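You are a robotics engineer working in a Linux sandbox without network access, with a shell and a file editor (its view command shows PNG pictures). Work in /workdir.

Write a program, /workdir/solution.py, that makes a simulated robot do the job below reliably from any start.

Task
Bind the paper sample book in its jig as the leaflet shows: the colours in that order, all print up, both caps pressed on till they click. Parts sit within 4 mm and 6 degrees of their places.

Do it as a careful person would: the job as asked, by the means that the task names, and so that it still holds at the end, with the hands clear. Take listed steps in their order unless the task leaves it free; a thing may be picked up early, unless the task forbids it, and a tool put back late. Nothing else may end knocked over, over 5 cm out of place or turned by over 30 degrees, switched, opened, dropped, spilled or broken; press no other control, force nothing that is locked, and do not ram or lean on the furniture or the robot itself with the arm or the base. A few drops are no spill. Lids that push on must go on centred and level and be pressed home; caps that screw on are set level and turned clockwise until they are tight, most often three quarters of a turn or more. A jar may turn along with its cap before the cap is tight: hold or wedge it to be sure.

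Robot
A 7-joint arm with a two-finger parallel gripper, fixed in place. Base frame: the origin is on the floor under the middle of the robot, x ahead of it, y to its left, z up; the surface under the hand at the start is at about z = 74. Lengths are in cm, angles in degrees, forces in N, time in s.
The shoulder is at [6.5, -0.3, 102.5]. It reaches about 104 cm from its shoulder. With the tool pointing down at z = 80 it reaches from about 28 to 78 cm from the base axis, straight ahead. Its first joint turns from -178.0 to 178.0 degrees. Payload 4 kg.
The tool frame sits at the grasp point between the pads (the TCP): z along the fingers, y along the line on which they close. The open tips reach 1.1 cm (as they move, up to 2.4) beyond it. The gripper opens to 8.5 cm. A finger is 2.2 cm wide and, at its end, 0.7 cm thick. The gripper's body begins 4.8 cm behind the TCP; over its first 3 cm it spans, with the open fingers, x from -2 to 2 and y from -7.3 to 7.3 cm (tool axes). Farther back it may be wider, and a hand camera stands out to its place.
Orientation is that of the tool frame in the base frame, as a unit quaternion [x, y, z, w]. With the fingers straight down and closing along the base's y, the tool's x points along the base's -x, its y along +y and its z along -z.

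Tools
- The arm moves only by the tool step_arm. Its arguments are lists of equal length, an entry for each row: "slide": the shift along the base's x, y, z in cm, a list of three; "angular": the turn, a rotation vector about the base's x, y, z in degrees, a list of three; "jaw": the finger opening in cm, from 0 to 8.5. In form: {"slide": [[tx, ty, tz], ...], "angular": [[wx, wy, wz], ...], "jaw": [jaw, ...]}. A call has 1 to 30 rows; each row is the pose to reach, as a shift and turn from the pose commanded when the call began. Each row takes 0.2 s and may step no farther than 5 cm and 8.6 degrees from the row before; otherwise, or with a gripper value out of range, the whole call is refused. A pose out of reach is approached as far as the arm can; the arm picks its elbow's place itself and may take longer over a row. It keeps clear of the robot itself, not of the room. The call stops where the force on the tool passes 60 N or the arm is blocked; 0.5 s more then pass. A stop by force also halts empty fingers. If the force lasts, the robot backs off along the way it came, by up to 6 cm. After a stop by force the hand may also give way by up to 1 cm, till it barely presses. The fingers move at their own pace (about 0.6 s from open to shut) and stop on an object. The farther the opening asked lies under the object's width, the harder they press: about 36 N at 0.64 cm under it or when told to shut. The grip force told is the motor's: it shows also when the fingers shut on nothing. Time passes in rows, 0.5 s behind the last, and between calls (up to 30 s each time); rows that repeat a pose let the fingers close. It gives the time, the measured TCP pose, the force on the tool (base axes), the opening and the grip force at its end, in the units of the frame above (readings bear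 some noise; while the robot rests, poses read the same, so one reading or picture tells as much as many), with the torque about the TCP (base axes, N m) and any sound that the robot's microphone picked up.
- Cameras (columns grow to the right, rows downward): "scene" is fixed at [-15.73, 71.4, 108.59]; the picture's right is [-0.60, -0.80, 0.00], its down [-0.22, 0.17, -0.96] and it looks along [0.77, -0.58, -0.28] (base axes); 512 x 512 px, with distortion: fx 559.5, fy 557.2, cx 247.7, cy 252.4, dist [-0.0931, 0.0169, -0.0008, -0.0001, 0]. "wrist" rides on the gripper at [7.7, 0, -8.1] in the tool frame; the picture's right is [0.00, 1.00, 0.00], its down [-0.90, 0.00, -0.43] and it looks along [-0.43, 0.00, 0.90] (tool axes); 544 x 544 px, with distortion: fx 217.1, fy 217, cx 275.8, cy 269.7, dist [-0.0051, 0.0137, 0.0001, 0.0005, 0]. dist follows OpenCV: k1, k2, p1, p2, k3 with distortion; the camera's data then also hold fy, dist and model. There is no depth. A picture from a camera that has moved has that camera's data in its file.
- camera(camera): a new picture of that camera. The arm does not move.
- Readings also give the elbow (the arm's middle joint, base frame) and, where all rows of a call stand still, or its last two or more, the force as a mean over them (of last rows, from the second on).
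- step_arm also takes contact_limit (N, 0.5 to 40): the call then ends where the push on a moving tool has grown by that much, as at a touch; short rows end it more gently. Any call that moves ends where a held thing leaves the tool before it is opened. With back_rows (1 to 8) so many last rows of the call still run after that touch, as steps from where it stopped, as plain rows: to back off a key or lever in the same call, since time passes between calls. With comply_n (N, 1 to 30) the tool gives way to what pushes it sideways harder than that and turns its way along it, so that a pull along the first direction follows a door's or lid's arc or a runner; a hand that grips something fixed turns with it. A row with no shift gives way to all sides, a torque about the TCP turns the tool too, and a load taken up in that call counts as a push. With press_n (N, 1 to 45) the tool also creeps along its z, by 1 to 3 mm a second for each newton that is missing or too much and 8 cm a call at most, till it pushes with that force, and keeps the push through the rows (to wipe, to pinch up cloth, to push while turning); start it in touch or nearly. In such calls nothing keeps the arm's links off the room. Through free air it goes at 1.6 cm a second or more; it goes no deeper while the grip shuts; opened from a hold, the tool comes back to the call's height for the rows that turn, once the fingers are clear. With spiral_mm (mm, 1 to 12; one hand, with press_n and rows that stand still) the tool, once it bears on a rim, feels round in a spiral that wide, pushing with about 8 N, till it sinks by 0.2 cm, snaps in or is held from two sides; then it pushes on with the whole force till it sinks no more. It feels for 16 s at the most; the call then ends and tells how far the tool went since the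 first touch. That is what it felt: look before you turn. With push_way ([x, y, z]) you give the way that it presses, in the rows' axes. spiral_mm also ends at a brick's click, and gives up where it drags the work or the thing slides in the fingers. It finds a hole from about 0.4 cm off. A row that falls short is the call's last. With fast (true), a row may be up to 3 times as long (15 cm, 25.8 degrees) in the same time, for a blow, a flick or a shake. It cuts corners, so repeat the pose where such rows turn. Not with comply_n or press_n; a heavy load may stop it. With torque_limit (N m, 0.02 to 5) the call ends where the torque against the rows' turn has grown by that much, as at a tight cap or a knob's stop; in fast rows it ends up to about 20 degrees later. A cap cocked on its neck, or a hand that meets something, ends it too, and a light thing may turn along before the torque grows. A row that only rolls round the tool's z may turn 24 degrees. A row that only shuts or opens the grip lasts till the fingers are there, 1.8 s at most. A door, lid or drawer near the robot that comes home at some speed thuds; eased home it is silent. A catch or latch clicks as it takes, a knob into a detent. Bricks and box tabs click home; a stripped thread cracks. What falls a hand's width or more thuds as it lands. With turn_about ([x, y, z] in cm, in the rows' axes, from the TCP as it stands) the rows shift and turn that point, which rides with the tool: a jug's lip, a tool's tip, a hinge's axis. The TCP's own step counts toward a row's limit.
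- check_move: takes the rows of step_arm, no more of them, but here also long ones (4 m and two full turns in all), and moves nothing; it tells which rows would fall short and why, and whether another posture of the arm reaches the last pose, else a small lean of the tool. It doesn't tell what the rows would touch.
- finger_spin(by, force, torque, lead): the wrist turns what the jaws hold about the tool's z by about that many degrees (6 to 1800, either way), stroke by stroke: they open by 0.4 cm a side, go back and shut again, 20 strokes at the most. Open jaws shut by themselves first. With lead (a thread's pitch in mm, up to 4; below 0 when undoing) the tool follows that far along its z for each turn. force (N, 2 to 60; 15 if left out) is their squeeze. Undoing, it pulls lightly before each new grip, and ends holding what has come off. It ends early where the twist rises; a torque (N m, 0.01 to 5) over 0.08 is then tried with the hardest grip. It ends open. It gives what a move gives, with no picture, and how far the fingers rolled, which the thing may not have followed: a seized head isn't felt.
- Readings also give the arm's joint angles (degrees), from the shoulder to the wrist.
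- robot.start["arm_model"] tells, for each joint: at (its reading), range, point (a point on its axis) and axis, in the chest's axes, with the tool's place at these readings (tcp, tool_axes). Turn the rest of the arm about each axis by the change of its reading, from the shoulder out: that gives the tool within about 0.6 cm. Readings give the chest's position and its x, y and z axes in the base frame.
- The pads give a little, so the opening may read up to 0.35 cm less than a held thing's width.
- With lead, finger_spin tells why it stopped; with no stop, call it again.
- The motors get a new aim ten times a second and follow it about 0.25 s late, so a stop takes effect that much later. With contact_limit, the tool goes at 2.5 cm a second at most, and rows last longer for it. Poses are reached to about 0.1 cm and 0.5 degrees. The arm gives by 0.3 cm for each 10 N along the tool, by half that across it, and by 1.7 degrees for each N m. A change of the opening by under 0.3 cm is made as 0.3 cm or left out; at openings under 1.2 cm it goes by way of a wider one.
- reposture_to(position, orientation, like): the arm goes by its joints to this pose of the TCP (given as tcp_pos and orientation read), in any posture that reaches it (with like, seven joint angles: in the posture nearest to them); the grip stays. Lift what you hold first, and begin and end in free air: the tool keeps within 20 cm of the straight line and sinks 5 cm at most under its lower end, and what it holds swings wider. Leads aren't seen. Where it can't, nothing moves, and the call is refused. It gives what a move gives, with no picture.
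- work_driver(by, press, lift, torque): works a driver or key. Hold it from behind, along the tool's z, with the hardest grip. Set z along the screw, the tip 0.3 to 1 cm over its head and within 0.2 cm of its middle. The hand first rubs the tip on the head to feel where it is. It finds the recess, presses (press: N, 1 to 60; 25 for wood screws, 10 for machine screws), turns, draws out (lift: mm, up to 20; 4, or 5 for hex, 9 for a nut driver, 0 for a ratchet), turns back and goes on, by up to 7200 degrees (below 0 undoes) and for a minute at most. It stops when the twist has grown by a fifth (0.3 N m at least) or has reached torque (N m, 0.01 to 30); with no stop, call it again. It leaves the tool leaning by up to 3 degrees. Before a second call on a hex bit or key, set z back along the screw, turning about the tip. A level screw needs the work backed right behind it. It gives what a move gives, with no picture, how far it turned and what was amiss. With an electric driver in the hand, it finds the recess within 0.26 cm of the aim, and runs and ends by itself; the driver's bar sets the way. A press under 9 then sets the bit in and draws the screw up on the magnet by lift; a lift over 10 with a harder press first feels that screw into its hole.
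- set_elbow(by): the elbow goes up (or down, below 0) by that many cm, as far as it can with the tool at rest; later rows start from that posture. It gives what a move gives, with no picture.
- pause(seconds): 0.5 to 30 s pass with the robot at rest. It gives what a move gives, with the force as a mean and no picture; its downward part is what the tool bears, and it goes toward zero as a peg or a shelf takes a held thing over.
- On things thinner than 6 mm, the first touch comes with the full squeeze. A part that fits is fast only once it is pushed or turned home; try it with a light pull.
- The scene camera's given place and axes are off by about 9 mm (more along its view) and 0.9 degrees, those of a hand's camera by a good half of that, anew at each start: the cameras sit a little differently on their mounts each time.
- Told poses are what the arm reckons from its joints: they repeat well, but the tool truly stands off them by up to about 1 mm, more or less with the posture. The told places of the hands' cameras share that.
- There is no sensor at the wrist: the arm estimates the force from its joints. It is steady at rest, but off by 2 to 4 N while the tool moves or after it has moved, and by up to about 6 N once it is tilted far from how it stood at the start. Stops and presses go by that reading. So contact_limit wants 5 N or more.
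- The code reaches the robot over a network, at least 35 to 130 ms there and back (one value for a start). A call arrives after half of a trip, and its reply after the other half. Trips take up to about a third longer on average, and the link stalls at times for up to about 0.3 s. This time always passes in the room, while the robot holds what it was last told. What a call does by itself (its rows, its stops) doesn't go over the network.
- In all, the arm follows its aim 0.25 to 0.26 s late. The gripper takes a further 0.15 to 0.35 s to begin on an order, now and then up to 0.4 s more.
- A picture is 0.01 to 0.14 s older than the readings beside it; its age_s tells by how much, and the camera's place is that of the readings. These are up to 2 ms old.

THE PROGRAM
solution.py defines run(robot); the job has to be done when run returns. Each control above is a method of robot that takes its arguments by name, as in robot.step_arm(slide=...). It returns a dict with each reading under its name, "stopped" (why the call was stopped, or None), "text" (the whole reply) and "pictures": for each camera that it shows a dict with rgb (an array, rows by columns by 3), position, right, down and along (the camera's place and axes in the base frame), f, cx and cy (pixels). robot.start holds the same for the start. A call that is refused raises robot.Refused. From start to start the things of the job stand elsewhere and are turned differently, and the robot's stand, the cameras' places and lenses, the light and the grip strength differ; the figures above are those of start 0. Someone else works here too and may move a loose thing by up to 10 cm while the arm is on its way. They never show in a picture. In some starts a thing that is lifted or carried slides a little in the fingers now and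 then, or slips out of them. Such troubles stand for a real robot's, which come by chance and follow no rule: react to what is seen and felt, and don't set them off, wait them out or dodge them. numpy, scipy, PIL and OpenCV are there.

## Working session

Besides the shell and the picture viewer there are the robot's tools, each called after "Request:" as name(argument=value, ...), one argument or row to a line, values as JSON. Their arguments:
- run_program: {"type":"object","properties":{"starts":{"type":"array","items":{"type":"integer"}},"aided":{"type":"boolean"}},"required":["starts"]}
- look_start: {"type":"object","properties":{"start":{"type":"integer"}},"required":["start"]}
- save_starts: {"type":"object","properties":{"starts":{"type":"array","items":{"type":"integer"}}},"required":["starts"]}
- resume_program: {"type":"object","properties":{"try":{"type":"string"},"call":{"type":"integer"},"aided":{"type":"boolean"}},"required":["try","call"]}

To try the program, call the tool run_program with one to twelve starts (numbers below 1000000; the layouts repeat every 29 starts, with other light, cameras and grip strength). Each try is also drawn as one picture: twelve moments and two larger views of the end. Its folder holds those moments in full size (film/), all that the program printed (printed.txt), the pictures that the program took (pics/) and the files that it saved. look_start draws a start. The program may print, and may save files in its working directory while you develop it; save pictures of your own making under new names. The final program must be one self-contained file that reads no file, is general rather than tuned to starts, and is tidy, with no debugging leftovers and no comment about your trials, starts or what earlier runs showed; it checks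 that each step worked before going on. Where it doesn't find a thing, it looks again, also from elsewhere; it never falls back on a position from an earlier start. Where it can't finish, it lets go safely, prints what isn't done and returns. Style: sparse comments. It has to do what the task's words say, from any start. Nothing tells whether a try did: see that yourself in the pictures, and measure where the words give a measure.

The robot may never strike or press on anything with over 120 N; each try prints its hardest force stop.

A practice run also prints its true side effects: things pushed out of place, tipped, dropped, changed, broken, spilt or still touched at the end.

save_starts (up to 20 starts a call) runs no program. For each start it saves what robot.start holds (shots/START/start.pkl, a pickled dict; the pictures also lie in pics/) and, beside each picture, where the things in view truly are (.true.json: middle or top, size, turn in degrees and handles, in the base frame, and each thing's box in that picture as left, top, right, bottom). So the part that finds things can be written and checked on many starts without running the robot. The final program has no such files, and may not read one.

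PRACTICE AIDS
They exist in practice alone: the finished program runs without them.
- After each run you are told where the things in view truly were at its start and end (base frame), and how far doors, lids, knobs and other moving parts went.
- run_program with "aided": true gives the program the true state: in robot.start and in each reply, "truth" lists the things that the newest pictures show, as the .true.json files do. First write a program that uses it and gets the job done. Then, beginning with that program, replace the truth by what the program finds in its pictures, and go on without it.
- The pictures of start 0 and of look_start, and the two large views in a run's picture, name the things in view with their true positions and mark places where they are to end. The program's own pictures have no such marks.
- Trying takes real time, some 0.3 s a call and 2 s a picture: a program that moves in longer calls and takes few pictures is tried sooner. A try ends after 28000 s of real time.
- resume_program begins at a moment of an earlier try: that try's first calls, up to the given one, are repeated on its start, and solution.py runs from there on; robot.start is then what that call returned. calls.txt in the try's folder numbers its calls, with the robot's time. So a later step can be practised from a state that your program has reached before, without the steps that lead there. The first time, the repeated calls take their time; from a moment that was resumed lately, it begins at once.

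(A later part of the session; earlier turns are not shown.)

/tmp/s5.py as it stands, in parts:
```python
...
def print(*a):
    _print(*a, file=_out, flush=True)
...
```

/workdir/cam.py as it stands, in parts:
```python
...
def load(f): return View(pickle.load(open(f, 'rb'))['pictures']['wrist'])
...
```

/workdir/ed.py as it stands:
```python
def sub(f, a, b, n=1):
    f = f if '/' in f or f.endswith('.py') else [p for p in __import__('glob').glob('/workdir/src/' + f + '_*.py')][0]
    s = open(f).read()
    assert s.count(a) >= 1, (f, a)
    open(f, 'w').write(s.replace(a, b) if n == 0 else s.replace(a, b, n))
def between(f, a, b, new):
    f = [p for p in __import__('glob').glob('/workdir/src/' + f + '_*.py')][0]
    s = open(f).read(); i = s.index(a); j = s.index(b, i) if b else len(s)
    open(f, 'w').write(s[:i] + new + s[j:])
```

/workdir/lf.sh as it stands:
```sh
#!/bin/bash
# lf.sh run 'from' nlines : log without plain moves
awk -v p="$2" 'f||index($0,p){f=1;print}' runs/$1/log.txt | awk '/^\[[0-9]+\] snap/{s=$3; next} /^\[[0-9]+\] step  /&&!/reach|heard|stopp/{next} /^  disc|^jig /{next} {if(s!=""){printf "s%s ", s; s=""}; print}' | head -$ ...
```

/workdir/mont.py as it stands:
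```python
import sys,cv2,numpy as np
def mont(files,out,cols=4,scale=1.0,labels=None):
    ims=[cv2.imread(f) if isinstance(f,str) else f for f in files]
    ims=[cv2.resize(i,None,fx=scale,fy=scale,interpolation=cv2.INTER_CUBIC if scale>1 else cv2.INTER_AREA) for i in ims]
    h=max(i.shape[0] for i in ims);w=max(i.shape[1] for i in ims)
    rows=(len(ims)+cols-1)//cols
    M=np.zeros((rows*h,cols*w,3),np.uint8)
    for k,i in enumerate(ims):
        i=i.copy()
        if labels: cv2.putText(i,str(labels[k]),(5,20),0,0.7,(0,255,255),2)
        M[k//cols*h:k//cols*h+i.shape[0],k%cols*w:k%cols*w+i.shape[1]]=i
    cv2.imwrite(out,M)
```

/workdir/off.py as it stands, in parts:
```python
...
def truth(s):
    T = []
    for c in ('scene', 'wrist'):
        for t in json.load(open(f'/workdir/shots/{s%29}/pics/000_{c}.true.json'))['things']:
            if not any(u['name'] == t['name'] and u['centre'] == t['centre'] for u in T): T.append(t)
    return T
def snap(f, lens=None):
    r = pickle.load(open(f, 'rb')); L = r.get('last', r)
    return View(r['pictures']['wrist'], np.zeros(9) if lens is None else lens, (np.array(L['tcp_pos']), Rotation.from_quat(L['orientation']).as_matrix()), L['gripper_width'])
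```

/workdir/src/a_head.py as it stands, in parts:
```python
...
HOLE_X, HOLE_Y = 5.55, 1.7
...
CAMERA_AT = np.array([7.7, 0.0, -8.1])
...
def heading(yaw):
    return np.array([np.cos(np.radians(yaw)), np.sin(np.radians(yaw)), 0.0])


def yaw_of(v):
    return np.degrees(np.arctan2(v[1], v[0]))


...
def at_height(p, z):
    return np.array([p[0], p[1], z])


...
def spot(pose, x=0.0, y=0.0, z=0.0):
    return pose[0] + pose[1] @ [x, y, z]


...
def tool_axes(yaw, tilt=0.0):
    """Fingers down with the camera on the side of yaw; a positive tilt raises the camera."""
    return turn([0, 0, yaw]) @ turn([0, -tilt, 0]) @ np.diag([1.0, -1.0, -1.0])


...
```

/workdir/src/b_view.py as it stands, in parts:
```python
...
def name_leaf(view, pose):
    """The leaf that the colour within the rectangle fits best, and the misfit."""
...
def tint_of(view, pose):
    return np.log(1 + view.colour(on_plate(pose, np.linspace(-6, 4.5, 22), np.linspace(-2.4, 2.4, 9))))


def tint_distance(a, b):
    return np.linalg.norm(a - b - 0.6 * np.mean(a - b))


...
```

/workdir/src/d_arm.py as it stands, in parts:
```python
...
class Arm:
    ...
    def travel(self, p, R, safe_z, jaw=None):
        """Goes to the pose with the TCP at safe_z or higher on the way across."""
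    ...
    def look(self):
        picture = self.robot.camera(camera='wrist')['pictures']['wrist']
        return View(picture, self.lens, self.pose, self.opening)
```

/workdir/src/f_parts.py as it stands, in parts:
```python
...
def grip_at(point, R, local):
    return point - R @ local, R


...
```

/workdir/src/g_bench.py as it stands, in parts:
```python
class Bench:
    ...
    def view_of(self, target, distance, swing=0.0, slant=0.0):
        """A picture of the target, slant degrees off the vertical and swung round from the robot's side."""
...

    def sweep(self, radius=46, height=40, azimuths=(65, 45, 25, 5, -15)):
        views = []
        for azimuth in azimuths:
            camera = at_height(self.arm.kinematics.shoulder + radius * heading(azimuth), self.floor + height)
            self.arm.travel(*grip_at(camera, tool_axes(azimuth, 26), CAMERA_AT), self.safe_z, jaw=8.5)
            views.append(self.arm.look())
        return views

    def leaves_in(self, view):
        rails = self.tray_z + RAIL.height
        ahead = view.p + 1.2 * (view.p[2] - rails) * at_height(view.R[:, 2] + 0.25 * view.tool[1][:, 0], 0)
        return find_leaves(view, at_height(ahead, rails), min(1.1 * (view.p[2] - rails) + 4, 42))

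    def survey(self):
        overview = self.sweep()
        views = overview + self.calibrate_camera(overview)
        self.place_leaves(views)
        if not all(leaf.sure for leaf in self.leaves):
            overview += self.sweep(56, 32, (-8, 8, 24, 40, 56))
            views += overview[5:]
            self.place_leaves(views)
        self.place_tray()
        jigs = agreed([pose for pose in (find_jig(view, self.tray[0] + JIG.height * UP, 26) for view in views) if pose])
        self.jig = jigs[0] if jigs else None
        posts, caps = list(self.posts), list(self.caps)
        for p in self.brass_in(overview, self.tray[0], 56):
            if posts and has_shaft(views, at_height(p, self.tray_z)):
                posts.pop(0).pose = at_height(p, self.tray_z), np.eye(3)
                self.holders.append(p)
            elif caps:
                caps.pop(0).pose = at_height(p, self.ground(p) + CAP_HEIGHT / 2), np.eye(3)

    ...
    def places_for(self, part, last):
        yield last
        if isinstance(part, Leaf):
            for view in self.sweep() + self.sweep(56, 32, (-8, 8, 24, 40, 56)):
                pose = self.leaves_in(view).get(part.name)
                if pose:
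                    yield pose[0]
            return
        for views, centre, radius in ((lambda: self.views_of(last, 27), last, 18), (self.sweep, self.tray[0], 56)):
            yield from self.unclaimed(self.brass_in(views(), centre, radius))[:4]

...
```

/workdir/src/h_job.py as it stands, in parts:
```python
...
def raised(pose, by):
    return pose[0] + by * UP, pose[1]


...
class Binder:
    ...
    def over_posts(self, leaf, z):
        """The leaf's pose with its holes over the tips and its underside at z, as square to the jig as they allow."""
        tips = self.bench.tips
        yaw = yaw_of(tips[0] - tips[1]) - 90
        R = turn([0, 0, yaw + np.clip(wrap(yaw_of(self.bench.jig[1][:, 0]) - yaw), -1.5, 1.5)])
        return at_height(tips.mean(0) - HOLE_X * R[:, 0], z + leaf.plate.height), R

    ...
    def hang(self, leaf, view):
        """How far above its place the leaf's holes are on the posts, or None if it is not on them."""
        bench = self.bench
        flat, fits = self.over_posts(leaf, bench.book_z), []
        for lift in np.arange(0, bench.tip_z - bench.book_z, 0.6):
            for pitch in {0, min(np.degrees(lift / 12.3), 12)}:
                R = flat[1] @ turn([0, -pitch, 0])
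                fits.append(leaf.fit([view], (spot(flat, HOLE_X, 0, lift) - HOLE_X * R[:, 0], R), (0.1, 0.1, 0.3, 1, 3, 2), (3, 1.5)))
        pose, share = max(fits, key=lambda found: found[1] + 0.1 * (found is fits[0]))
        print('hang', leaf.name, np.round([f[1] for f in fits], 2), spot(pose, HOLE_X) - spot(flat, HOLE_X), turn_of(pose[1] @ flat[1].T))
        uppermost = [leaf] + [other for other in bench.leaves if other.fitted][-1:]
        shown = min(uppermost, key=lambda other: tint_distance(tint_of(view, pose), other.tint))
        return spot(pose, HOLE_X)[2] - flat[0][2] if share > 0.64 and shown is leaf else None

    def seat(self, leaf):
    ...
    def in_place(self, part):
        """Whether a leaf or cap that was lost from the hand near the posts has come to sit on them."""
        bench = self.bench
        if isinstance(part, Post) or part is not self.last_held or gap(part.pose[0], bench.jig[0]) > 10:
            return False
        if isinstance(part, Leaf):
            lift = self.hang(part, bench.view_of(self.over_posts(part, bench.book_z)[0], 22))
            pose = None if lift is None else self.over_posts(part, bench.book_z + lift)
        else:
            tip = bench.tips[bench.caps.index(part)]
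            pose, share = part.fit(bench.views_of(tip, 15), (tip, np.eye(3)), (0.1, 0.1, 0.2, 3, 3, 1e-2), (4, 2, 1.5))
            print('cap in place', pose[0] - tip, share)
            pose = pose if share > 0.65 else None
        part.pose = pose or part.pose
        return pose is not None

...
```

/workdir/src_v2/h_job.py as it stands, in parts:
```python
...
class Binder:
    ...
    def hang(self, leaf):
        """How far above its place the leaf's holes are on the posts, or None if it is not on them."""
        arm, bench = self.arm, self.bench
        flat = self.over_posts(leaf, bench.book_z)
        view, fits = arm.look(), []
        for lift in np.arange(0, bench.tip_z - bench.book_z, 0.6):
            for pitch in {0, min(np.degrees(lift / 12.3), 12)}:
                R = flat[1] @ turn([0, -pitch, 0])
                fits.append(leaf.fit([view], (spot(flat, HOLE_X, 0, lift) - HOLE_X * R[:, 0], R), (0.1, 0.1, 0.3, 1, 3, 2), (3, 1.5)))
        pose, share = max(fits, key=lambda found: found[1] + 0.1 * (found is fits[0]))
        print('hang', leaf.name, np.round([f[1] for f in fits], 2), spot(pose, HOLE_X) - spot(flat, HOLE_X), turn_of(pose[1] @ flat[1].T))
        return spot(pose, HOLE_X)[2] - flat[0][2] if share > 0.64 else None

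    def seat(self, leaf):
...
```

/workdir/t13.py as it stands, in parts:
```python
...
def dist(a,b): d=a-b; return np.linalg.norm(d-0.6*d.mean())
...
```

```bash
cd /workdir && cp -r src src_v3 && ./lf.sh 020_start3 '=== begin orange' 60; cat t13.py; cat off.py | head -40
```

```text
=== begin orange 282
s69 confirm orange [70.41 13.08 76.57] [-0.06 -0.01 -0.01] [ 0.04 -0.51 -0.04] 1.0
s70 confirm orange [70.41 13.07 76.56] [ 0.   -0.01 -0.01] [-0.2  0.4  0. ] 1.0
[289] {cl: 8} 390.2 [70.42, 13.1, 77.52] yaw 135.0 tilt 0.0 F [-2.0, -0.6, 3.4] w 7.24 0.0  
s71 held orange [ 0.01 -0.08  0.96] [ 0.04 -0.08 -0.01] [0.15 0.03 0.04] 1.0
s72 held orange [0.03 0.05 0.99] [0.02 0.13 0.02] [0.08 0.01 0.08] 0.97
[303] {cl: 6} 407.5 [58.27, 32.48, 85.28] yaw -139.6 tilt 0.3 F [-1.0, 0.0, -0.2] w 5.62 36.1  
lower 83.58495087611581 [0. 0. 0.] 0.009134678787162898
s73 held orange [0.04 0.04 0.97] [ 0.01 -0.01 -0.02] [-0.28 -0.09 -0.04] 0.99
[309] {cl: 8} 413.4 [58.21, 32.44, 82.52] yaw -139.6 tilt 0.3 F [-1.6, 0.5, 1.1] w 5.62 36.6  
lower 80.83303153784134 [-0.01 -0.01  0.  ] 0.017539514569961057
s74 hang orange [0.88 0.87 0.88 0.37 0.59 0.21 0.49 0.4  0.45 0.38 0.5  0.47 0.27] [-0.01 -0.02 -0.12] [ 0.68 -0.53  0.03]
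orange: the orange leaf is not on the posts
s75 hang orange [0.91 0.91 0.91 0.9  0.91 0.4  0.53 0.31 0.52 0.47 0.53 0.45 0.46] [-0.   -0.04 -0.02] [0.15 0.06 0.02]
=== begin orange 317
s79 hang orange [0.84 0.47 0.85 0.53 0.55 0.45 0.5  0.45 0.51 0.42 0.44 0.32 0.37] [-0.02 -0.01  0.02] [ 0.07 -0.05 -0.25]
orange: the orange leaf is not on the posts
s80 hang orange [0.93 0.94 0.94 0.92 0.93 0.38 0.44 0.47 0.49 0.45 0.43 0.33 0.38] [-0.02 -0.02 -0.02] [-0.05 -0.21 -0.02]
=== begin orange 326
s84 hang orange [0.85 0.43 0.83 0.48 0.57 0.41 0.44 0.44 0.51 0.43 0.48 0.36 0.45] [-0.02 -0.07  0.13] [-0.39 -0.26 -0.18]
orange: the orange leaf is not on the posts
s85 hang orange [0.9  0.9  0.91 0.88 0.88 0.36 0.52 0.26 0.5  0.45 0.46 0.41 0.42] [-0.02 -0.02 -0.03] [-0.04 -0.05  0.  ]
=== begin orange 335
s89 hang orange [0.84 0.79 0.83 0.47 0.53 0.47 0.46 0.45 0.51 0.44 0.47 0.32 0.39] [-0.02 -0.02  0.11] [-0.07  0.11 -0.23]
orange: the orange leaf is not on the posts
s90 hang orange [0.93 0.92 0.93 0.91 0.91 0.4  0.43 0.29 0.47 0.4  0.41 0.35 0.39] [-0.02 -0.02 -0.04] [ 0.23 -0.32  0.02]
=== begin orange 344
s94 hang orange [0.85 0.5  0.86 0.48 0.56 0.44 0.44 0.48 0.49 0.44 0.47 0.37 0.42] [-0.02 -0.02  0.03] [ 0.04 -0.09 -0.3 ]
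orange: the orange leaf is not on the posts
FAILED the orange leaf is not on the posts
lens [-0.24 -0.66 -0.36 -0.29 -0.39 -0.58 -0.12  0.1  -0.14] floor 73.9849508761158
exec(open('off.py').read())
import re,sys
def tint(view,pose): return np.log(1+view.colour(on_plate(pose,np.linspace(-6,4.5,22),np.linspace(-2.4,2.4,9))))
def dist(a,b): d=a-b; return np.linalg.norm(d-0.6*d.mean())
for run in sys.argv[1:]:
    S=pickle.load(open(f'runs/{run}/state.pkl','rb')); n=None; out=[]; T={}; H={}; Z={}
    b=Bench(None)
    for part,(pose,_,_) in zip(b.parts,S['parts']): part.pose=pose
    L={l.name:l for l in b.leaves}
    for line in open(f'runs/{run}/log.txt'):
        m=re.match(r'\[\d+\] snap (\d+)',line)
        if m: n=int(m[1])
        w=line.split()
        if line.startswith('confirm') and w[1] in L:
            st=S['states'][w[1]][1]; pose=st['parts'][2+list(L).index(w[1])][0]
            v=snap(f'runs/{run}/snap_{n:03d}.pkl',S['lens'])
            if w[1] not in T: T[w[1]]=tint(v,pose)
        if line.startswith('hang'):
            name=w[1]; v=snap(f'runs/{run}/snap_{n:03d}.pkl',S['lens']); H[name]=tint(v,L[name].pose); Z[name]=re.findall(r'\[([^]]*)\]',line)[1].split()[2]
    N=list(L)
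    print(run,*[f'{k}:{dist(H[k],T[k]):.2f}/{dist(H[k],T[N[i-1]]):.2f}/{dist(H[k],T[N[(i+1)%10]]):.2f}' for i,k in enumerate(N)]); print(*Z.values())
import pickle, glob, json, time, os
for f in sorted(glob.glob('/workdir/src/[a-y]_*.py')): exec(compile(open(f).read(), f, 'exec'))
np.set_printoptions(precision=2, suppress=True, linewidth=200)
def truth(s):
    T = []
    for c in ('scene', 'wrist'):
        for t in json.load(open(f'/workdir/shots/{s%29}/pics/000_{c}.true.json'))['things']:
            if not any(u['name'] == t['name'] and u['centre'] == t['centre'] for u in T): T.append(t)
    return T
def snap(f, lens=None):
    r = pickle.load(open(f, 'rb')); L = r.get('last', r)
    return View(r['pictures']['wrist'], np.zeros(9) if lens is None else lens, (np.array(L['tcp_pos']), Rotation.from_quat(L['orientation']).as_matrix()), L['gripper_width'])
```

```bash
cd /workdir && cat sm.py; python3 sm.py 020_start3 v/a.png 3 0.6 0,0,544,544 69 70 72 73 74 75; ls v | head
```

```text
import sys,pickle,cv2,numpy as np
from mont import mont
# usage: sm.py run out cols scale x0,y0,x1,y1 n1 n2 ...
run,out,cols,scale,box=sys.argv[1:6]; ns=[int(n) for n in sys.argv[6:]]
x0,y0,x1,y1=map(int,box.split(','))
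ims=[]
for n in ns:
    p=pickle.load(open(f'runs/{run}/snap_{n:03d}.pkl','rb'))['pictures']
    ims.append(np.ascontiguousarray(list(p.values())[0]['rgb'][y0:y1,x0:x1,::-1]))
mont(ims,out,int(cols),float(scale),ns)
a.png
b.png
c.png
```

View /workdir/v/a.png

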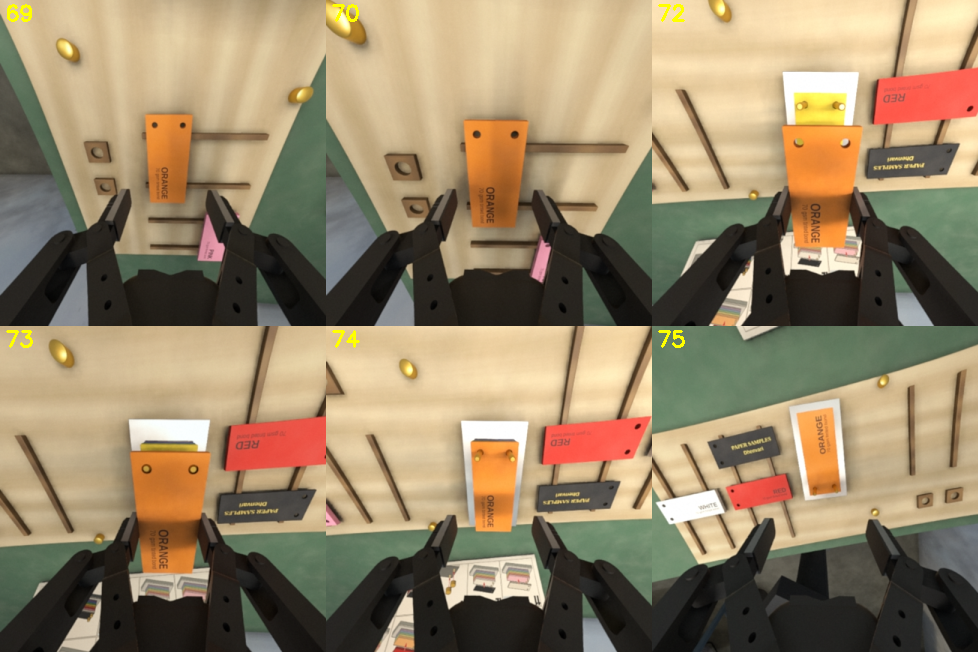

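```bash
cd /workdir && cat > t19.py <<'E'
exec(open('off.py').read())
run='020_start3'
S=pickle.load(open(f'runs/{run}/state.pkl','rb'))
print(np.exp(np.array([t if t is not None else np.zeros(3) for t in S['tints']])))
pose=S['parts'][2+5][0]
for n in (74,75,79,80):
    v=snap(f'runs/{run}/snap_{n:03d}.pkl',S['lens']); t=tint_of(v,pose); print(n,np.exp(t),[round(tint_distance(t,S['tints'][k]),2) for k in (4,5)], name_leaf(v,pose))
E
python3 t19.py; grep -n "confirm yellow\|hang yellow" runs/020_start3/log.txt
```

```text
[[111.86 105.48  97.43]
 [129.8   92.38 153.42]
 [ 72.61 111.89 164.38]
 [ 67.   120.64  66.45]
 [202.85 178.71  59.95]
 [173.54 100.17  42.35]
 [  1.     1.     1.  ]
 [  1.     1.     1.  ]
 [  1.     1.     1.  ]
 [  1.     1.     1.  ]]
74 [253.04 153.    61.86] [np.float32(0.27), np.float32(0.27)] ('orange', np.float64(0.19198926776566339))
75 [249.95 156.82  70.56] [np.float32(0.27), np.float32(0.32)] ('orange', np.float64(0.2655704217863582))
79 [255.59 178.69  91.89] [np.float32(0.34), np.float32(0.49)] ('orange', np.float64(0.10834193192637956))
80 [248.06 155.93  70.01] [np.float32(0.26), np.float32(0.32)] ('orange', np.float64(0.2700933712092125))
347:confirm yellow [26.24 43.92 76.56] [ 0.01  0.02 -0.03] [-0.26  0.04  0.04] 1.0
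350:confirm yellow [26.22 43.93 76.59] [-0.02  0.01  0.03] [ 0.06  0.03 -0.01] 1.0
384:hang yellow [0.87 0.88 0.87 0.42 0.68 0.25 0.41 0.27 0.44 0.41 0.42 0.45 0.36 0.46 0.24] [ 0.02 -0.03 -0.12] [ 0.42 -0.59 -0.03]
```

```bash
cd /workdir && python3 - <<'E'
from ed import *
sub('b','''def tint_distance(a, b):
    return np.linalg.norm(a - b - 0.6 * np.mean(a - b))
''','''def tint_distance(tint, known):
    """The misfit of a tint to one that was seen in other light."""
    gains = np.linspace(-1.5, 1.5, 61)
    expected = np.minimum(known + gains[:, None], np.log(256))
    return np.hypot(np.linalg.norm(tint - expected, axis=1), 0.25 * gains).min()
''')
sub('h','''        uppermost = [leaf] + [other for other in bench.leaves if other.fitted][-1:]
        shown = min(uppermost, key=lambda other: tint_distance(tint_of(view, pose), other.tint))
        return spot(pose, HOLE_X)[2] - flat[0][2] if share > 0.64 and shown is leaf else None
''','''        return spot(pose, HOLE_X)[2] - flat[0][2] if share > 0.64 else None
''')
sub('h','''            lift = self.hang(part, bench.view_of(self.over_posts(part, bench.book_z)[0], 22))
            pose = None if lift is None else self.over_posts(part, bench.book_z + lift)
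''','''            flat = self.over_posts(part, bench.book_z)
            view = bench.view_of(flat[0], 22)
            uppermost = [part] + [leaf for leaf in bench.leaves if leaf.fitted][-1:]
            shown = min(uppermost, key=lambda leaf: tint_distance(tint_of(view, flat), leaf.tint))
            lift = self.hang(part, view) if shown is part else None
            pose = None if lift is None else raised(flat, lift)
''')
s=open('t13.py').read().replace("def dist(a,b): d=a-b; return np.linalg.norm(d-0.6*d.mean())","dist=tint_distance").replace("for i,k in enumerate(N)]); print(*Z.values())","for i,k in enumerate(N) if k in H and N[(i+1)%10] in T])")
open('t13.py','w').write(s)
E
python3 t13.py 020_start3 020_start2 020_start12 020_start24 020_start27 020_start18 020_start15 018_start11 018_start14 018_start16; ./lf.sh 020_start17 '=== begin pink' 30
```

```text
=== begin pink 401
s102 pink: the pink is not to be found
=== begin pink 428
s115 pink: the pink is not to be found
=== begin pink 455
s128 pink: the pink is not to be found
=== begin pink 482
s141 pink: the pink is not to be found
=== begin pink 509
s154 pink: the pink is not to be found
FAILED the pink is not to be found
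lens [ 0.3   0.05 -0.4   0.34 -0.32 -0.61  1.61 -0.07  0.34] floor 74.01319864371027Traceback (most recent call last):
  File "/workdir/t13.py", line 21, in <module>
    print(run,*[f'{k}:{dist(H[k],T[k]):.2f}/{dist(H[k],T[N[i-1]]):.2f}/{dist(H[k],T[N[(i+1)%10]]):.2f}' for i,k in enumerate(N) if k in H and N[(i+1)%10] in T])
                                                       ~^^^^^^^^
KeyError: 'black'
```

```bash
cd /workdir && python3 sm.py 020_start17 v/a.png 5 0.45 0,0,544,544 1 2 3 4 5 16 17 18 19 20; python3 - <<'E'
exec(open('/workdir/off.py').read())
for s in range(29):
    T=truth(s)
    p=[t for t in T if 'pink' in t['name']]
    tr=[t for t in T if 'tray' in t['name']]
    far=max([t for t in T if 'pad' in t['name'] or 'leaf' in t['name'] or 'board' in t['name'] or 'sample' in t['name']],key=lambda t:np.hypot(*t['centre'][:2]),default=None)
    print(s,far and (far['name'],far['centre'],round(np.hypot(*far['centre'][:2])),round(yaw_of(far['centre']))), tr and (tr[0]['centre'],tr[0].get('turn')))
E
```

```text
0 ('pink sample pad', [88.5, 1.5, 76.2], 89, 1) []
1 ('pink sample pad', [92.0, -2.1, 76.2], 92, -1) []
2 ('pink sample pad', [92.0, 5.0, 76.2], 92, 3) []
3 ('pink sample pad', [88.5, 8.6, 76.2], 89, 6) []
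4 ('pink sample pad', [88.5, 8.6, 76.2], 89, 6) []
5 ('pink sample pad', [81.4, 15.6, 76.2], 83, 11) []
6 ('pink sample pad', [92.0, 12.1, 76.2], 93, 7) []
7 ('pink sample pad', [92.0, 5.0, 76.2], 92, 3) []
8 ('pink sample pad', [81.4, 15.6, 76.2], 83, 11) []
9 ('pink sample pad', [88.5, 8.6, 76.2], 89, 6) []
10 ('pink sample pad', [81.4, 15.6, 76.2], 83, 11) []
11 ('pink sample pad', [77.9, 12.1, 76.2], 79, 9) []
12 ('pink sample pad', [88.5, 8.6, 76.2], 89, 6) []
13 ('pink sample pad', [84.9, -2.1, 76.2], 85, -1) []
14 ('pink sample pad', [88.5, 8.6, 76.2], 89, 6) []
15 ('pink sample pad', [92.0, 5.0, 76.2], 92, 3) []
16 ('pink sample pad', [81.4, 8.6, 76.2], 82, 6) []
17 ('pink sample pad', [95.5, 1.5, 76.2], 96, 1) []
18 ('pink sample pad', [92.0, -2.1, 76.2], 92, -1) []
19 ('pink sample pad', [77.9, 5.0, 76.2], 78, 4) []
20 ('pink sample pad', [81.4, 8.6, 76.2], 82, 6) []
21 ('pink sample pad', [88.5, 8.6, 76.2], 89, 6) []
22 ('pink sample pad', [92.0, 5.0, 76.2], 92, 3) []
23 ('pink sample pad', [81.4, 1.5, 76.2], 81, 1) []
24 ('pink sample pad', [84.9, 5.0, 76.2], 85, 3) []
25 ('pink sample pad', [84.9, 5.0, 76.2], 85, 3) []
26 ('pink sample pad', [84.9, -2.1, 76.2], 85, -1) []
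27 ('pink sample pad', [84.9, 5.0, 76.2], 85, 3) []
28 ('pink sample pad', [84.9, -2.1, 76.2], 85, -1) []
```

View /workdir/v/a.png

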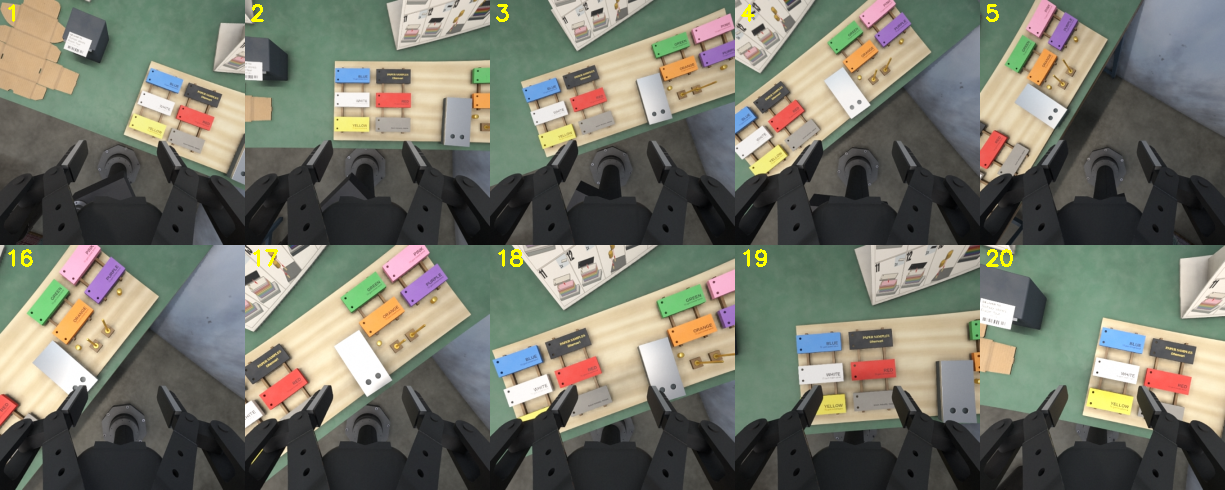

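```bash
cd /workdir && python3 - <<'E'
from ed import *
between('g','    def sweep(self','    def leaves_in','''    def sweep(self, radius=46, height=40, tilt=26, azimuths=(65, 45, 25, 5, -15)):
        views = []
        for azimuth in azimuths:
            camera = at_height(self.arm.kinematics.shoulder + radius * heading(azimuth), self.floor + height)
            self.arm.travel(*grip_at(camera, tool_axes(azimuth, tilt), CAMERA_AT), self.safe_z, jaw=8.5)
            views.append(self.arm.look())
        return views

    def far_sweep(self):
        return self.sweep(62, 32, 42, (-14, -2, 10, 26, 42, 58))

''')
sub('g',"overview += self.sweep(56, 32, (-8, 8, 24, 40, 56))","overview += self.far_sweep()")
sub('g',"self.sweep() + self.sweep(56, 32, (-8, 8, 24, 40, 56))","self.sweep() + self.far_sweep()")
s=open('t13.py').read().replace("if k in H and N[(i+1)%10] in T]","if k in H and N[(i+1)%10] in T and N[i-1] in T]")
open('t13.py','w').write(s)
E
python3 t13.py 020_start3 020_start2 020_start12 020_start24 020_start27 020_start18 020_start15 018_start11 018_start14 018_start16; cat t14.py
```

```text
020_start3 purple:0.07/0.40/0.59 blue:0.05/0.56/0.70 green:0.09/0.74/0.78 yellow:0.03/0.87/0.21
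exec(open('off.py').read())
import sys
# offsets of the bound parts in the jig's frame, at the last picture that shows them (or up to snap n)
def offsets(run,upto=9999):
    T={}
    for f in sorted(glob.glob(f'runs/{run}/snap_*.pkl'))[:upto]:
        for t in pickle.load(open(f,'rb')).get('truth') or []: T[t['name']]=t
    S=pickle.load(open(f'runs/{run}/state.pkl','rb')); J=S['jig']; j=T['binding jig']; R=turn([0,0,j['yaw']]); out=[]
    for k,t in T.items():
        if ('pad' in k or 'board' in k) and 'book' not in k:
            d=(np.array(t['centre'])-j['centre'])@R; out.append((t['centre'][2],f"{k[:3]}({d[0]:+.2f},{d[1]:+.2f},{wrap(t['yaw']-j['yaw']):+.0f})"))
    return f"jigyaw est-true {wrap(yaw_of(J[1][:,0])-j['yaw']+180):+.1f} "+' '.join(s for _,s in sorted(out))
if __name__=='__main__':
  for a in sys.argv[1:]:
    r,*n=a.split(':'); print(a,offsets(r,*map(int,n)))Traceback (most recent call last):
  File "/workdir/t13.py", line 17, in <module>
    if w[1] not in T: T[w[1]]=tint(v,pose)
                              ~~~~^^^^^^^^
  File "/workdir/t13.py", line 3, in tint
    def tint(view,pose): return np.log(1+view.colour(on_plate(pose,np.linspace(-6,4.5,22),np.linspace(-2.4,2.4,9))))
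                                                     ~~~~~~~~^^^^^^^^^^^^^^^^^^^^^^^^^^^^^^^^^^^^^^^^^^^^^^^^^^^^^
  File "/workdir/src/b_view.py", line 180, in on_plate
    return pose[0] + np.array([[x, y, 0.0] for x in xs for y in ys]) @ pose[1].T
           ~~~~^^^
TypeError: 'NoneType' object is not subscriptable
```

```bash
cd /workdir && diff -r src src_v3; python3 - <<'E'
s=open('t13.py').read().replace("            v=snap(f'runs/{run}/snap_{n:03d}.pkl',S['lens'])\n            if w[1] not in T:","            v=snap(f'runs/{run}/snap_{n:03d}.pkl',S['lens'])\n            if w[1] not in T and pose:")
open('t13.py','w').write(s)
E
python3 t13.py 020_start2 020_start12 020_start24 020_start27 020_start18 020_start15 018_start11 018_start14 018_start16 2>&1 | cut -c1-260
```

```text
diff -r src/b_view.py src_v3/b_view.py
220,224c220,221
< def tint_distance(tint, known):
<     """The misfit of a tint to one that was seen in other light."""
<     gains = np.linspace(-1.5, 1.5, 61)
<     expected = np.minimum(known + gains[:, None], np.log(256))
<     return np.hypot(np.linalg.norm(tint - expected, axis=1), 0.25 * gains).min()
---
> def tint_distance(a, b):
>     return np.linalg.norm(a - b - 0.6 * np.mean(a - b))
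diff -r src/g_bench.py src_v3/g_bench.py
91c91
<     def sweep(self, radius=46, height=40, tilt=26, azimuths=(65, 45, 25, 5, -15)):
---
>     def sweep(self, radius=46, height=40, azimuths=(65, 45, 25, 5, -15)):
95c95
<             self.arm.travel(*grip_at(camera, tool_axes(azimuth, tilt), CAMERA_AT), self.safe_z, jaw=8.5)
---
>             self.arm.travel(*grip_at(camera, tool_axes(azimuth, 26), CAMERA_AT), self.safe_z, jaw=8.5)
99,101d98
<     def far_sweep(self):
<         return self.sweep(62, 32, 42, (-14, -2, 10, 26, 42, 58))
< 
112c109
<             overview += self.far_sweep()
---
>             overview += self.sweep(56, 32, (-8, 8, 24, 40, 56))
200c197
<             for view in self.sweep() + self.far_sweep():
---
>             for view in self.sweep() + self.sweep(56, 32, (-8, 8, 24, 40, 56)):
diff -r src/h_job.py src_v3/h_job.py
318c318,320
<         return spot(pose, HOLE_X)[2] - flat[0][2] if share > 0.64 else None
---
>         uppermost = [leaf] + [other for other in bench.leaves if other.fitted][-1:]
>         shown = min(uppermost, key=lambda other: tint_distance(tint_of(view, pose), other.tint))
>         return spot(pose, HOLE_X)[2] - flat[0][2] if share > 0.64 and shown is leaf else None
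459,464c461,462
<             flat = self.over_posts(part, bench.book_z)
<             view = bench.view_of(flat[0], 22)
<             uppermost = [part] + [leaf for leaf in bench.leaves if leaf.fitted][-1:]
<             shown = min(uppermost, key=lambda leaf: tint_distance(tint_of(view, flat), leaf.tint))
<             lift = self.hang(part, view) if shown is part else None
<             pose = None if lift is None else raised(flat, lift)
---
>             lift = self.hang(part, bench.view_of(self.over_posts(part, bench.book_z)[0], 22))
>             pose = None if lift is None else self.over_posts(part, bench.book_z + lift)
Traceback (most recent call last):
  File "/workdir/t13.py", line 21, in <module>
    print(run,*[f'{k}:{dist(H[k],T[k]):.2f}/{dist(H[k],T[N[i-1]]):.2f}/{dist(H[k],T[N[(i+1)%10]]):.2f}' for i,k in enumerate(N) if k in H and N[(i+1)%10] in T and N[i-1] in T])
                                 ~^^^
KeyError: 'pink'
```

```bash
cd /workdir && sed -i 's/if k in H and N\[(i+1)%10\] in T/if k in H and k in T and N[(i+1)%10] in T/' t13.py && python3 t13.py 020_start2 020_start12 020_start24 020_start27 020_start18 018_start11 018_start14 018_start16 2>&1 | cut -c1-260; for r in 020_start12 020_start18 020_start2 020_start24 020_start27 020_start15; do n=$(awk '/snap/{s=$3} /=== done black/{print s; exit}' runs/$r/log.txt); python3 t14.py $r:$n $r; done
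```

```text
020_start2 grey:0.06/0.20/0.47 purple:0.10/0.39/0.60 blue:0.04/0.54/0.71 green:0.06/0.75/0.84 yellow:0.04/0.90/0.29 orange:0.04/0.30/0.56 black:0.05/0.32/0.15
020_start12 grey:0.03/0.20/0.42 purple:0.05/0.38/0.56 blue:0.04/0.54/0.66 green:0.05/0.68/0.79 yellow:0.04/0.72/0.16 orange:0.04/0.22/0.50 red:0.04/0.51/0.66 pink:0.04/0.29/0.23 white:0.02/0.11/0.29 black:0.03/0.28/0.17
020_start24 grey:0.07/0.23/0.45 purple:0.07/0.40/0.59 blue:0.02/0.56/0.72 green:0.02/0.71/0.86 yellow:0.04/0.84/0.24 orange:0.04/0.27/0.56 red:0.02/0.53/0.68 pink:0.10/0.31/0.27 white:0.03/0.24/0.34 black:0.03/0.30/0.15
020_start27 grey:0.04/0.20/0.47 purple:0.14/0.39/0.63 blue:0.05/0.58/0.73 green:0.07/0.76/0.88 yellow:0.03/0.91/0.31 orange:0.06/0.29/0.61 red:0.07/0.56/0.72 pink:0.08/0.48/0.28 white:0.03/0.30/0.35 black:0.03/0.36/0.20
020_start18 grey:0.03/0.18/0.45 purple:0.07/0.39/0.59 blue:0.04/0.54/0.71 green:0.02/0.73/0.83 yellow:0.03/0.85/0.22 orange:0.05/0.30/0.54 black:0.02/0.34/0.18
018_start11 grey:0.04/0.21/0.44 purple:0.05/0.41/0.60 blue:0.05/0.59/0.73 green:0.04/0.72/0.85 yellow:0.04/0.84/0.25 orange:0.03/0.27/0.57 red:0.03/0.55/0.69 pink:0.04/0.33/0.28 white:0.05/0.25/0.31 black:0.01/0.33/0.20
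018_start14 grey:0.04/0.19/0.45 purple:0.06/0.40/0.61 blue:0.04/0.56/0.72 green:0.08/0.76/0.84 yellow:0.05/0.88/0.29 orange:0.06/0.30/0.58 red:0.02/0.55/0.71 pink:0.04/0.46/0.29 white:0.04/0.30/0.30 black:0.06/0.32/0.18
018_start16 grey:0.04/0.19/0.44 purple:0.05/0.42/0.61 blue:0.05/0.59/0.74 green:0.04/0.73/0.84 yellow:0.05/0.89/0.29 orange:0.03/0.31/0.57 red:0.04/0.56/0.71 pink:0.04/0.45/0.29 white:0.04/0.29/0.29 black:0.04/0.35/0.19
020_start12:106 jigyaw est-true -0.4 gre(-0.08,-0.05,-1) pur(-0.05,+0.08,-1) blu(-0.14,+0.03,-1) gre(-0.14,+0.03,+0) yel(+0.00,+0.00,+0) ora(-0.05,+0.08,+0) red(-0.14,+0.03,+0) pin(-0.14,+0.03,+0) whi(-0.14,+0.03,+0) bla(-0.14,+0.03,+0)
020_start12 jigyaw est-true -0.4 gre(-0.08,-0.05,-1) pur(-0.05,+0.08,-1) blu(-0.14,+0.03,-1) gre(-0.14,+0.03,+0) yel(-0.14,+0.03,+0) ora(-0.14,+0.03,-1) red(-0.14,+0.03,+0) pin(-0.14,+0.03,-1) whi(-0.14,+0.03,-1) bla(-0.22,-0.03,-1)
020_start18:166 jigyaw est-true +0.5 gre(+0.00,+0.00,+0) pur(+0.00,+0.00,+0) blu(+0.00,+0.00,+0) gre(+0.06,+0.08,+0) yel(+0.08,-0.06,+0) ora(+0.06,+0.08,+0) red(+0.14,+0.03,+1) pin(+0.00,+0.00,+1) whi(+0.06,+0.08,+1) bla(+0.06,+0.08,+1)
020_start18 jigyaw est-true +0.5 gre(+0.14,+0.03,+0) pur(+0.00,+0.00,+0) blu(+0.06,+0.08,+0) gre(+0.14,+0.03,+1) yel(+0.14,+0.03,+1) ora(+0.14,+0.03,+1) red(+0.14,+0.03,+1) pin(+0.14,+0.03,+1) whi(+0.19,+0.11,+1) bla(+0.19,+0.11,+1)
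020_start2:132 jigyaw est-true +0.2 gre(-0.14,+0.00,+0) pur(-0.14,+0.00,+0) blu(-0.14,+0.00,+0) gre(-0.07,+0.07,+0) yel(-0.14,+0.00,+0) ora(-0.14,+0.00,+0) red(-0.14,+0.14,+0) pin(-0.14,+0.00,+0) whi(-0.14,+0.00,+0) bla(-0.14,+0.00,+0)
020_start2 jigyaw est-true +0.2 gre(-0.14,+0.00,+0) pur(-0.14,+0.00,+0) blu(-0.14,+0.00,+0) gre(-0.07,+0.07,+0) yel(-0.21,-0.07,+0) ora(-0.14,+0.00,+0) red(-0.21,+0.07,+0) pin(-0.14,+0.00,+0) whi(-0.28,+0.00,+0) bla(-0.21,-0.07,+0)
020_start24:98 jigyaw est-true -0.2 gre(+0.04,-0.09,-1) pur(+0.00,+0.00,-1) blu(+0.00,+0.00,+0) gre(+0.00,+0.00,+0) yel(+0.00,+0.00,+0) ora(+0.00,+0.00,-1) red(+0.04,-0.09,-1) pin(+0.00,+0.00,-1) whi(+0.04,-0.09,+0) bla(+0.04,-0.09,-1)
020_start24 jigyaw est-true -0.2 gre(+0.04,-0.09,-1) pur(-0.09,-0.04,-1) blu(+0.00,+0.00,+0) gre(+0.00,+0.00,-1) yel(-0.09,-0.04,-1) ora(-0.09,-0.04,-1) red(-0.09,-0.04,-1) pin(-0.09,-0.04,-1) whi(-0.05,-0.13,-1) bla(-0.05,-0.13,-1)
020_start27:98 jigyaw est-true +0.6 gre(+0.00,+0.14,+0) pur(+0.07,+0.07,+0) blu(+0.00,+0.14,+0) gre(+0.07,+0.07,+0) yel(+0.00,+0.14,+1) ora(+0.00,+0.14,+0) red(+0.00,+0.14,+1) pin(+0.07,+0.07,+0) whi(+0.07,+0.07,+0) bla(+0.00,+0.00,+0)
020_start27 jigyaw est-true +0.6 gre(-0.07,+0.07,+0) pur(+0.00,+0.14,+0) blu(-0.07,+0.07,+0) gre(-0.07,+0.07,+0) yel(-0.07,+0.07,+0) ora(-0.07,+0.07,+0) red(-0.14,+0.15,+0) pin(-0.07,+0.07,+0) whi(-0.14,+0.00,-1) bla(-0.14,+0.00,+0)
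020_start15:174 jigyaw est-true -0.3 gre(+0.00,+0.00,+0) pur(-0.07,-0.07,+0) blu(-0.01,-0.28,-2) gre(-0.01,-0.14,-1) yel(-0.01,-0.14,-2) ora(-0.01,-0.14,-1) red(+0.00,+0.00,+0) pin(-0.07,-0.07,+0) whi(+0.00,+0.00,+0) bla(+0.00,+0.00,-1)
020_start15 jigyaw est-true -0.3 gre(-0.07,+0.07,+0) pur(+0.00,+0.00,+0) blu(-0.01,-0.14,-2) gre(-0.01,-0.14,-1) yel(-0.07,-0.07,-1) ora(-0.01,-0.14,-1) red(-0.07,-0.07,-1) pin(-0.07,-0.07,-1) whi(-0.07,-0.07,-1) bla(-0.07,-0.07,-1)
```

```bash
cd /workdir && ./lf.sh 020_start12 '=== begin first cap' 70 | grep -v "^  disc"
```

```text
=== begin first cap 474
s109 cap shares [0.95 0.97 0.49 0.49 0.46 0.52 0.47 0.52 0.52 0.48 0.55 0.42 0.51 0.52] [62.51 -1.47 75.57] [ 0.03  0.   -1.  ]
bore [(-0.26578385), 0.15] True [62.51 -1.48 75.77] [-0. -0.  1.] 0.925
s110 confirm first cap [62.52 -1.48 75.77] [ 0.02 -0.   -0.  ] [-0.08  0.09 -0.  ] 0.75
s111 confirm first cap [62.53 -1.47 75.77] [ 0.01  0.01 -0.  ] [-0.4   0.02 -0.  ] 0.9
[493] {cl: 8} 640.0 [62.22, -1.47, 77.97] yaw -1.4 tilt 11.8 F [-0.2, -2.2, -2.2] w 3.15 0.0  
s112 stub [ 0.1   0.08 -0.2 ] 0.7241379310344828
[501] {cl: 6} 652.9 [69.08, 38.51, 86.98] yaw 46.1 tilt 12.0 F [-0.9, -0.1, -0.1] w 1.6 35.7 STOP 10 
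felt [ 0.08 -0.02 -0.16]
s113 held first cap [-0.12  0.12  2.06] [-0.02  0.12 -0.  ] [-0.   -0.13 -0.  ] 1.0
[508] {cl: 9} 660.6 [69.44, 38.24, 86.3] yaw 45.9 tilt 11.7 F [-0.3, -2.2, 2.9] w 1.6 35.7  
cap on [ 0.07  0.02 -0.08]
s114 confirm first cap [69.67 38.35 84.34] [ 0.01 -0.   -0.  ] [ 0.18  0.42 -0.  ] 0.85
[514] {cl: 10} 669.1 [70.23, 38.68, 87.26] yaw 30.0 tilt 9.7 F [0.0, -0.9, 2.6] w 0.0 25.9  
cap top 0.31130146664339975 False
[515] {cl: 20} 672.9 [70.38, 38.66, 87.14] yaw 29.7 tilt 10.2 F [0.5, 0.1, 0.4] w 0.0 26.0 STOP 16 ['heard: snap']
pressed 20 True [70.38 38.66 87.14]
=== done first cap
=== begin second cap 516
s117 cap shares [0.92 0.92 0.57 0.59 0.62 0.66 0.57 0.59 0.62 0.65 0.67 0.54 0.6  0.66] [63.52 19.54 75.8 ] [ 0.02 -0.04  1.  ]
bore [(-0.20366019), 0.15] True [63.52 19.53 75.76] [ 0. -0.  1.] 0.875
s118 confirm second cap [63.5  19.55 75.76] [-0.02  0.02  0.  ] [-0.17  0.02  0.  ] 0.85
s119 confirm second cap [63.54 19.56 75.76] [0.04 0.01 0.  ] [-0.12 -0.1   0.  ] 0.95
[535] {cl: 8} 700.5 [63.12, 19.51, 77.89] yaw 19.1 tilt 11.4 F [1.4, -1.0, -0.6] w 3.19 0.0  
s120 stub [ 0.14  0.04 -0.2 ] 0.7333333333333333
[543] {cl: 6} 712.2 [72.59, 35.85, 86.88] yaw 44.0 tilt 11.1 F [0.1, -2.1, -0.2] w 1.6 36.1 STOP 10 
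felt [-0.01  0.08 -0.2 ]
s121 held second cap [0.06 0.11 1.99] [0.04 0.11 0.01] [-0.   -0.04 -0.  ] 0.91
[548] {cl: 9} 717.9 [72.19, 36.34, 86.26] yaw 43.9 tilt 11.3 F [-0.4, -1.0, 4.1] w 1.6 35.4  
cap on [ 0.11  0.09 -0.02]
s122 confirm second cap [72.55 36.49 84.34] [ 0.07  0.   -0.  ] [0.25 0.19 0.  ] 0.92
[554] {cl: 10} 726.4 [72.67, 36.61, 87.33] yaw 30.1 tilt 20.0 F [0.8, -0.7, 2.5] w 0.0 26.1  
cap top 0.30662437837321477 False
[555] {cl: 20} 730.4 [72.81, 36.62, 87.35] yaw 29.8 tilt 20.6 F [-1.0, -1.5, -0.7] w 0.0 25.9 STOP 17 
pressed 20 False [72.81 36.62 87.35]
[556] {cl: 30} 735.4 [72.96, 36.75, 87.24] yaw 29.7 tilt 21.5 F [-0.6, -3.3, 1.2] w 0.0 25.7 STOP 22 ['heard: snap']
pressed 30 True [72.96 36.75 87.24]
=== done second cap
finished
lens [-0.23  0.05  0.61  0.14 -0.24  0.3  -0.33 -0.08  0.12] floor 73.94490654304306
```

```bash
cd /workdir && cat > t20.py <<'E'
import re,sys,numpy as np,glob
for d in sorted(sum([glob.glob(f'runs/{a}_*') for a in sys.argv[1:]],[])):
    prev=None; out=[]; on=False
    for line in open(d+'/log.txt'):
        if 'begin first cap' in line: on=True
        m=re.match(r"\[\d+\] step (\{.*?\})? ?[\d.]+ (\[.*?\]) yaw (\S+) tilt (\S+)",line)
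        if not m: continue
        p=np.array(eval(m[2]))
        if on and m[1] and prev is not None and p[2]>84:
            cl=eval(m[1])['contact_limit']; r=p[:2]-[6.5,0]; R=np.linalg.norm(r); r/=R
            row=re.search(r'stopped in row (\d+)',line)
            out.append(f"{cl}:{(p-prev)[:2]@r:+.2f},{(p-prev)[:2]@[-r[1],r[0]]:+.2f}/{row[1] if row else '-'}"+(f"(R{R:.0f},t{float(m[4]):.0f})" if cl==10 else ''))
        prev=p
    if out: print(d[5:],*out)
E
python3 t20.py 020 018
```

```text
018_start1 9:+0.05,+0.02/- 10:+0.05,+0.01/-(R69,t0) 20:-0.05,+0.02/15 9:+0.05,-0.09/11 10:+0.11,-0.05/-(R71,t10) 20:-0.09,-0.05/14
018_start11 9:+0.09,+0.01/11 10:+0.10,+0.03/9(R43,t0) 20:+0.08,+0.00/10 9:+0.15,+0.02/11 10:+0.12,+0.08/9(R46,t0) 20:+0.02,-0.01/10
018_start12 9:+0.03,+0.01/- 10:-0.05,-0.12/-(R75,t10) 20:+0.26,+0.03/17 9:+0.01,-0.04/- 10:+0.01,+0.03/-(R76,t20) 20:+0.34,-0.01/18
018_start14 9:+0.04,+0.01/- 10:+0.05,-0.00/-(R68,t0) 20:+0.03,+0.02/14 9:+0.01,-0.04/- 10:+0.10,+0.00/-(R65,t-0) 20:+0.01,+0.05/15
018_start16 9:+0.09,+0.03/11 10:+0.12,+0.03/9(R38,t0) 20:+0.09,+0.04/10 9:+0.07,+0.03/11 10:+0.02,+0.02/9(R36,t-0) 20:+0.12,+0.01/9
018_start2 9:+0.03,+0.07/-
018_start6 9:+0.09,-0.02/- 10:+0.09,-0.06/-(R55,t0) 20:+0.02,+0.04/12
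018_start9 9:+0.05,-0.01/- 10:+0.04,-0.07/-(R74,t10) 20:+0.27,-0.03/17 9:+0.01,-0.09/- 10:+0.03,-0.06/-(R75,t10) 20:+0.02,-0.09/16
020_start12 6:+0.10,-0.06/10 9:+0.05,+0.03/- 10:+0.03,-0.07/-(R75,t10) 20:+0.12,-0.09/16 6:+0.03,+0.01/10 9:+0.12,+0.04/- 10:+0.05,+0.02/-(R76,t20) 20:+0.13,-0.06/17 30:+0.19,+0.04/22
020_start15 6:+0.06,+0.01/9 9:-0.03,+0.00/8 9:+0.05,-0.04/8 9:+0.11,+0.08/- 10:+0.10,-0.03/9(R54,t0) 20:+0.06,-0.01/11 30:+0.08,-0.05/17 6:+0.04,+0.08/8 9:+0.08,+0.01/11 10:+0.14,-0.02/9(R51,t0) 20:+0.05,+0.01/10
020_start18 6:+0.10,+0.04/9 9:+0.08,+0.08/- 10:+0.11,-0.03/-(R61,t0) 20:+0.19,+0.02/13 6:+0.10,+0.00/8 9:+0.06,-0.08/- 10:+0.07,-0.01/-(R60,t0) 20:+0.21,+0.08/13
020_start2 6:+0.09,+0.03/10 9:+0.04,+0.00/- 10:+0.02,+0.03/-(R72,t10) 20:+0.05,-0.02/17 6:+0.08,+0.04/10 9:+0.09,-0.02/- 10:+0.05,-0.01/-(R74,t10) 20:+0.01,-0.02/15
020_start24 6:+0.05,-0.05/9 9:+0.04,-0.01/- 10:+0.11,+0.03/-(R50,t0) 20:+0.06,+0.01/11 6:+0.10,-0.03/8 9:+0.01,+0.05/- 10:+0.08,+0.01/-(R52,t0) 20:+0.08,-0.03/12
020_start27 6:+0.10,-0.02/9 9:+0.04,+0.00/- 10:+0.16,+0.01/-(R56,t0) 20:+0.15,+0.02/13 6:+0.08,+0.01/8 9:+0.08,-0.02/- 10:+0.08,-0.01/-(R57,t1) 20:+0.06,+0.07/12
020_start28 6:+0.11,-0.06/8 9:+0.08,+0.04/10 10:+0.14,-0.03/9(R41,t0) 20:+0.10,+0.03/9
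```

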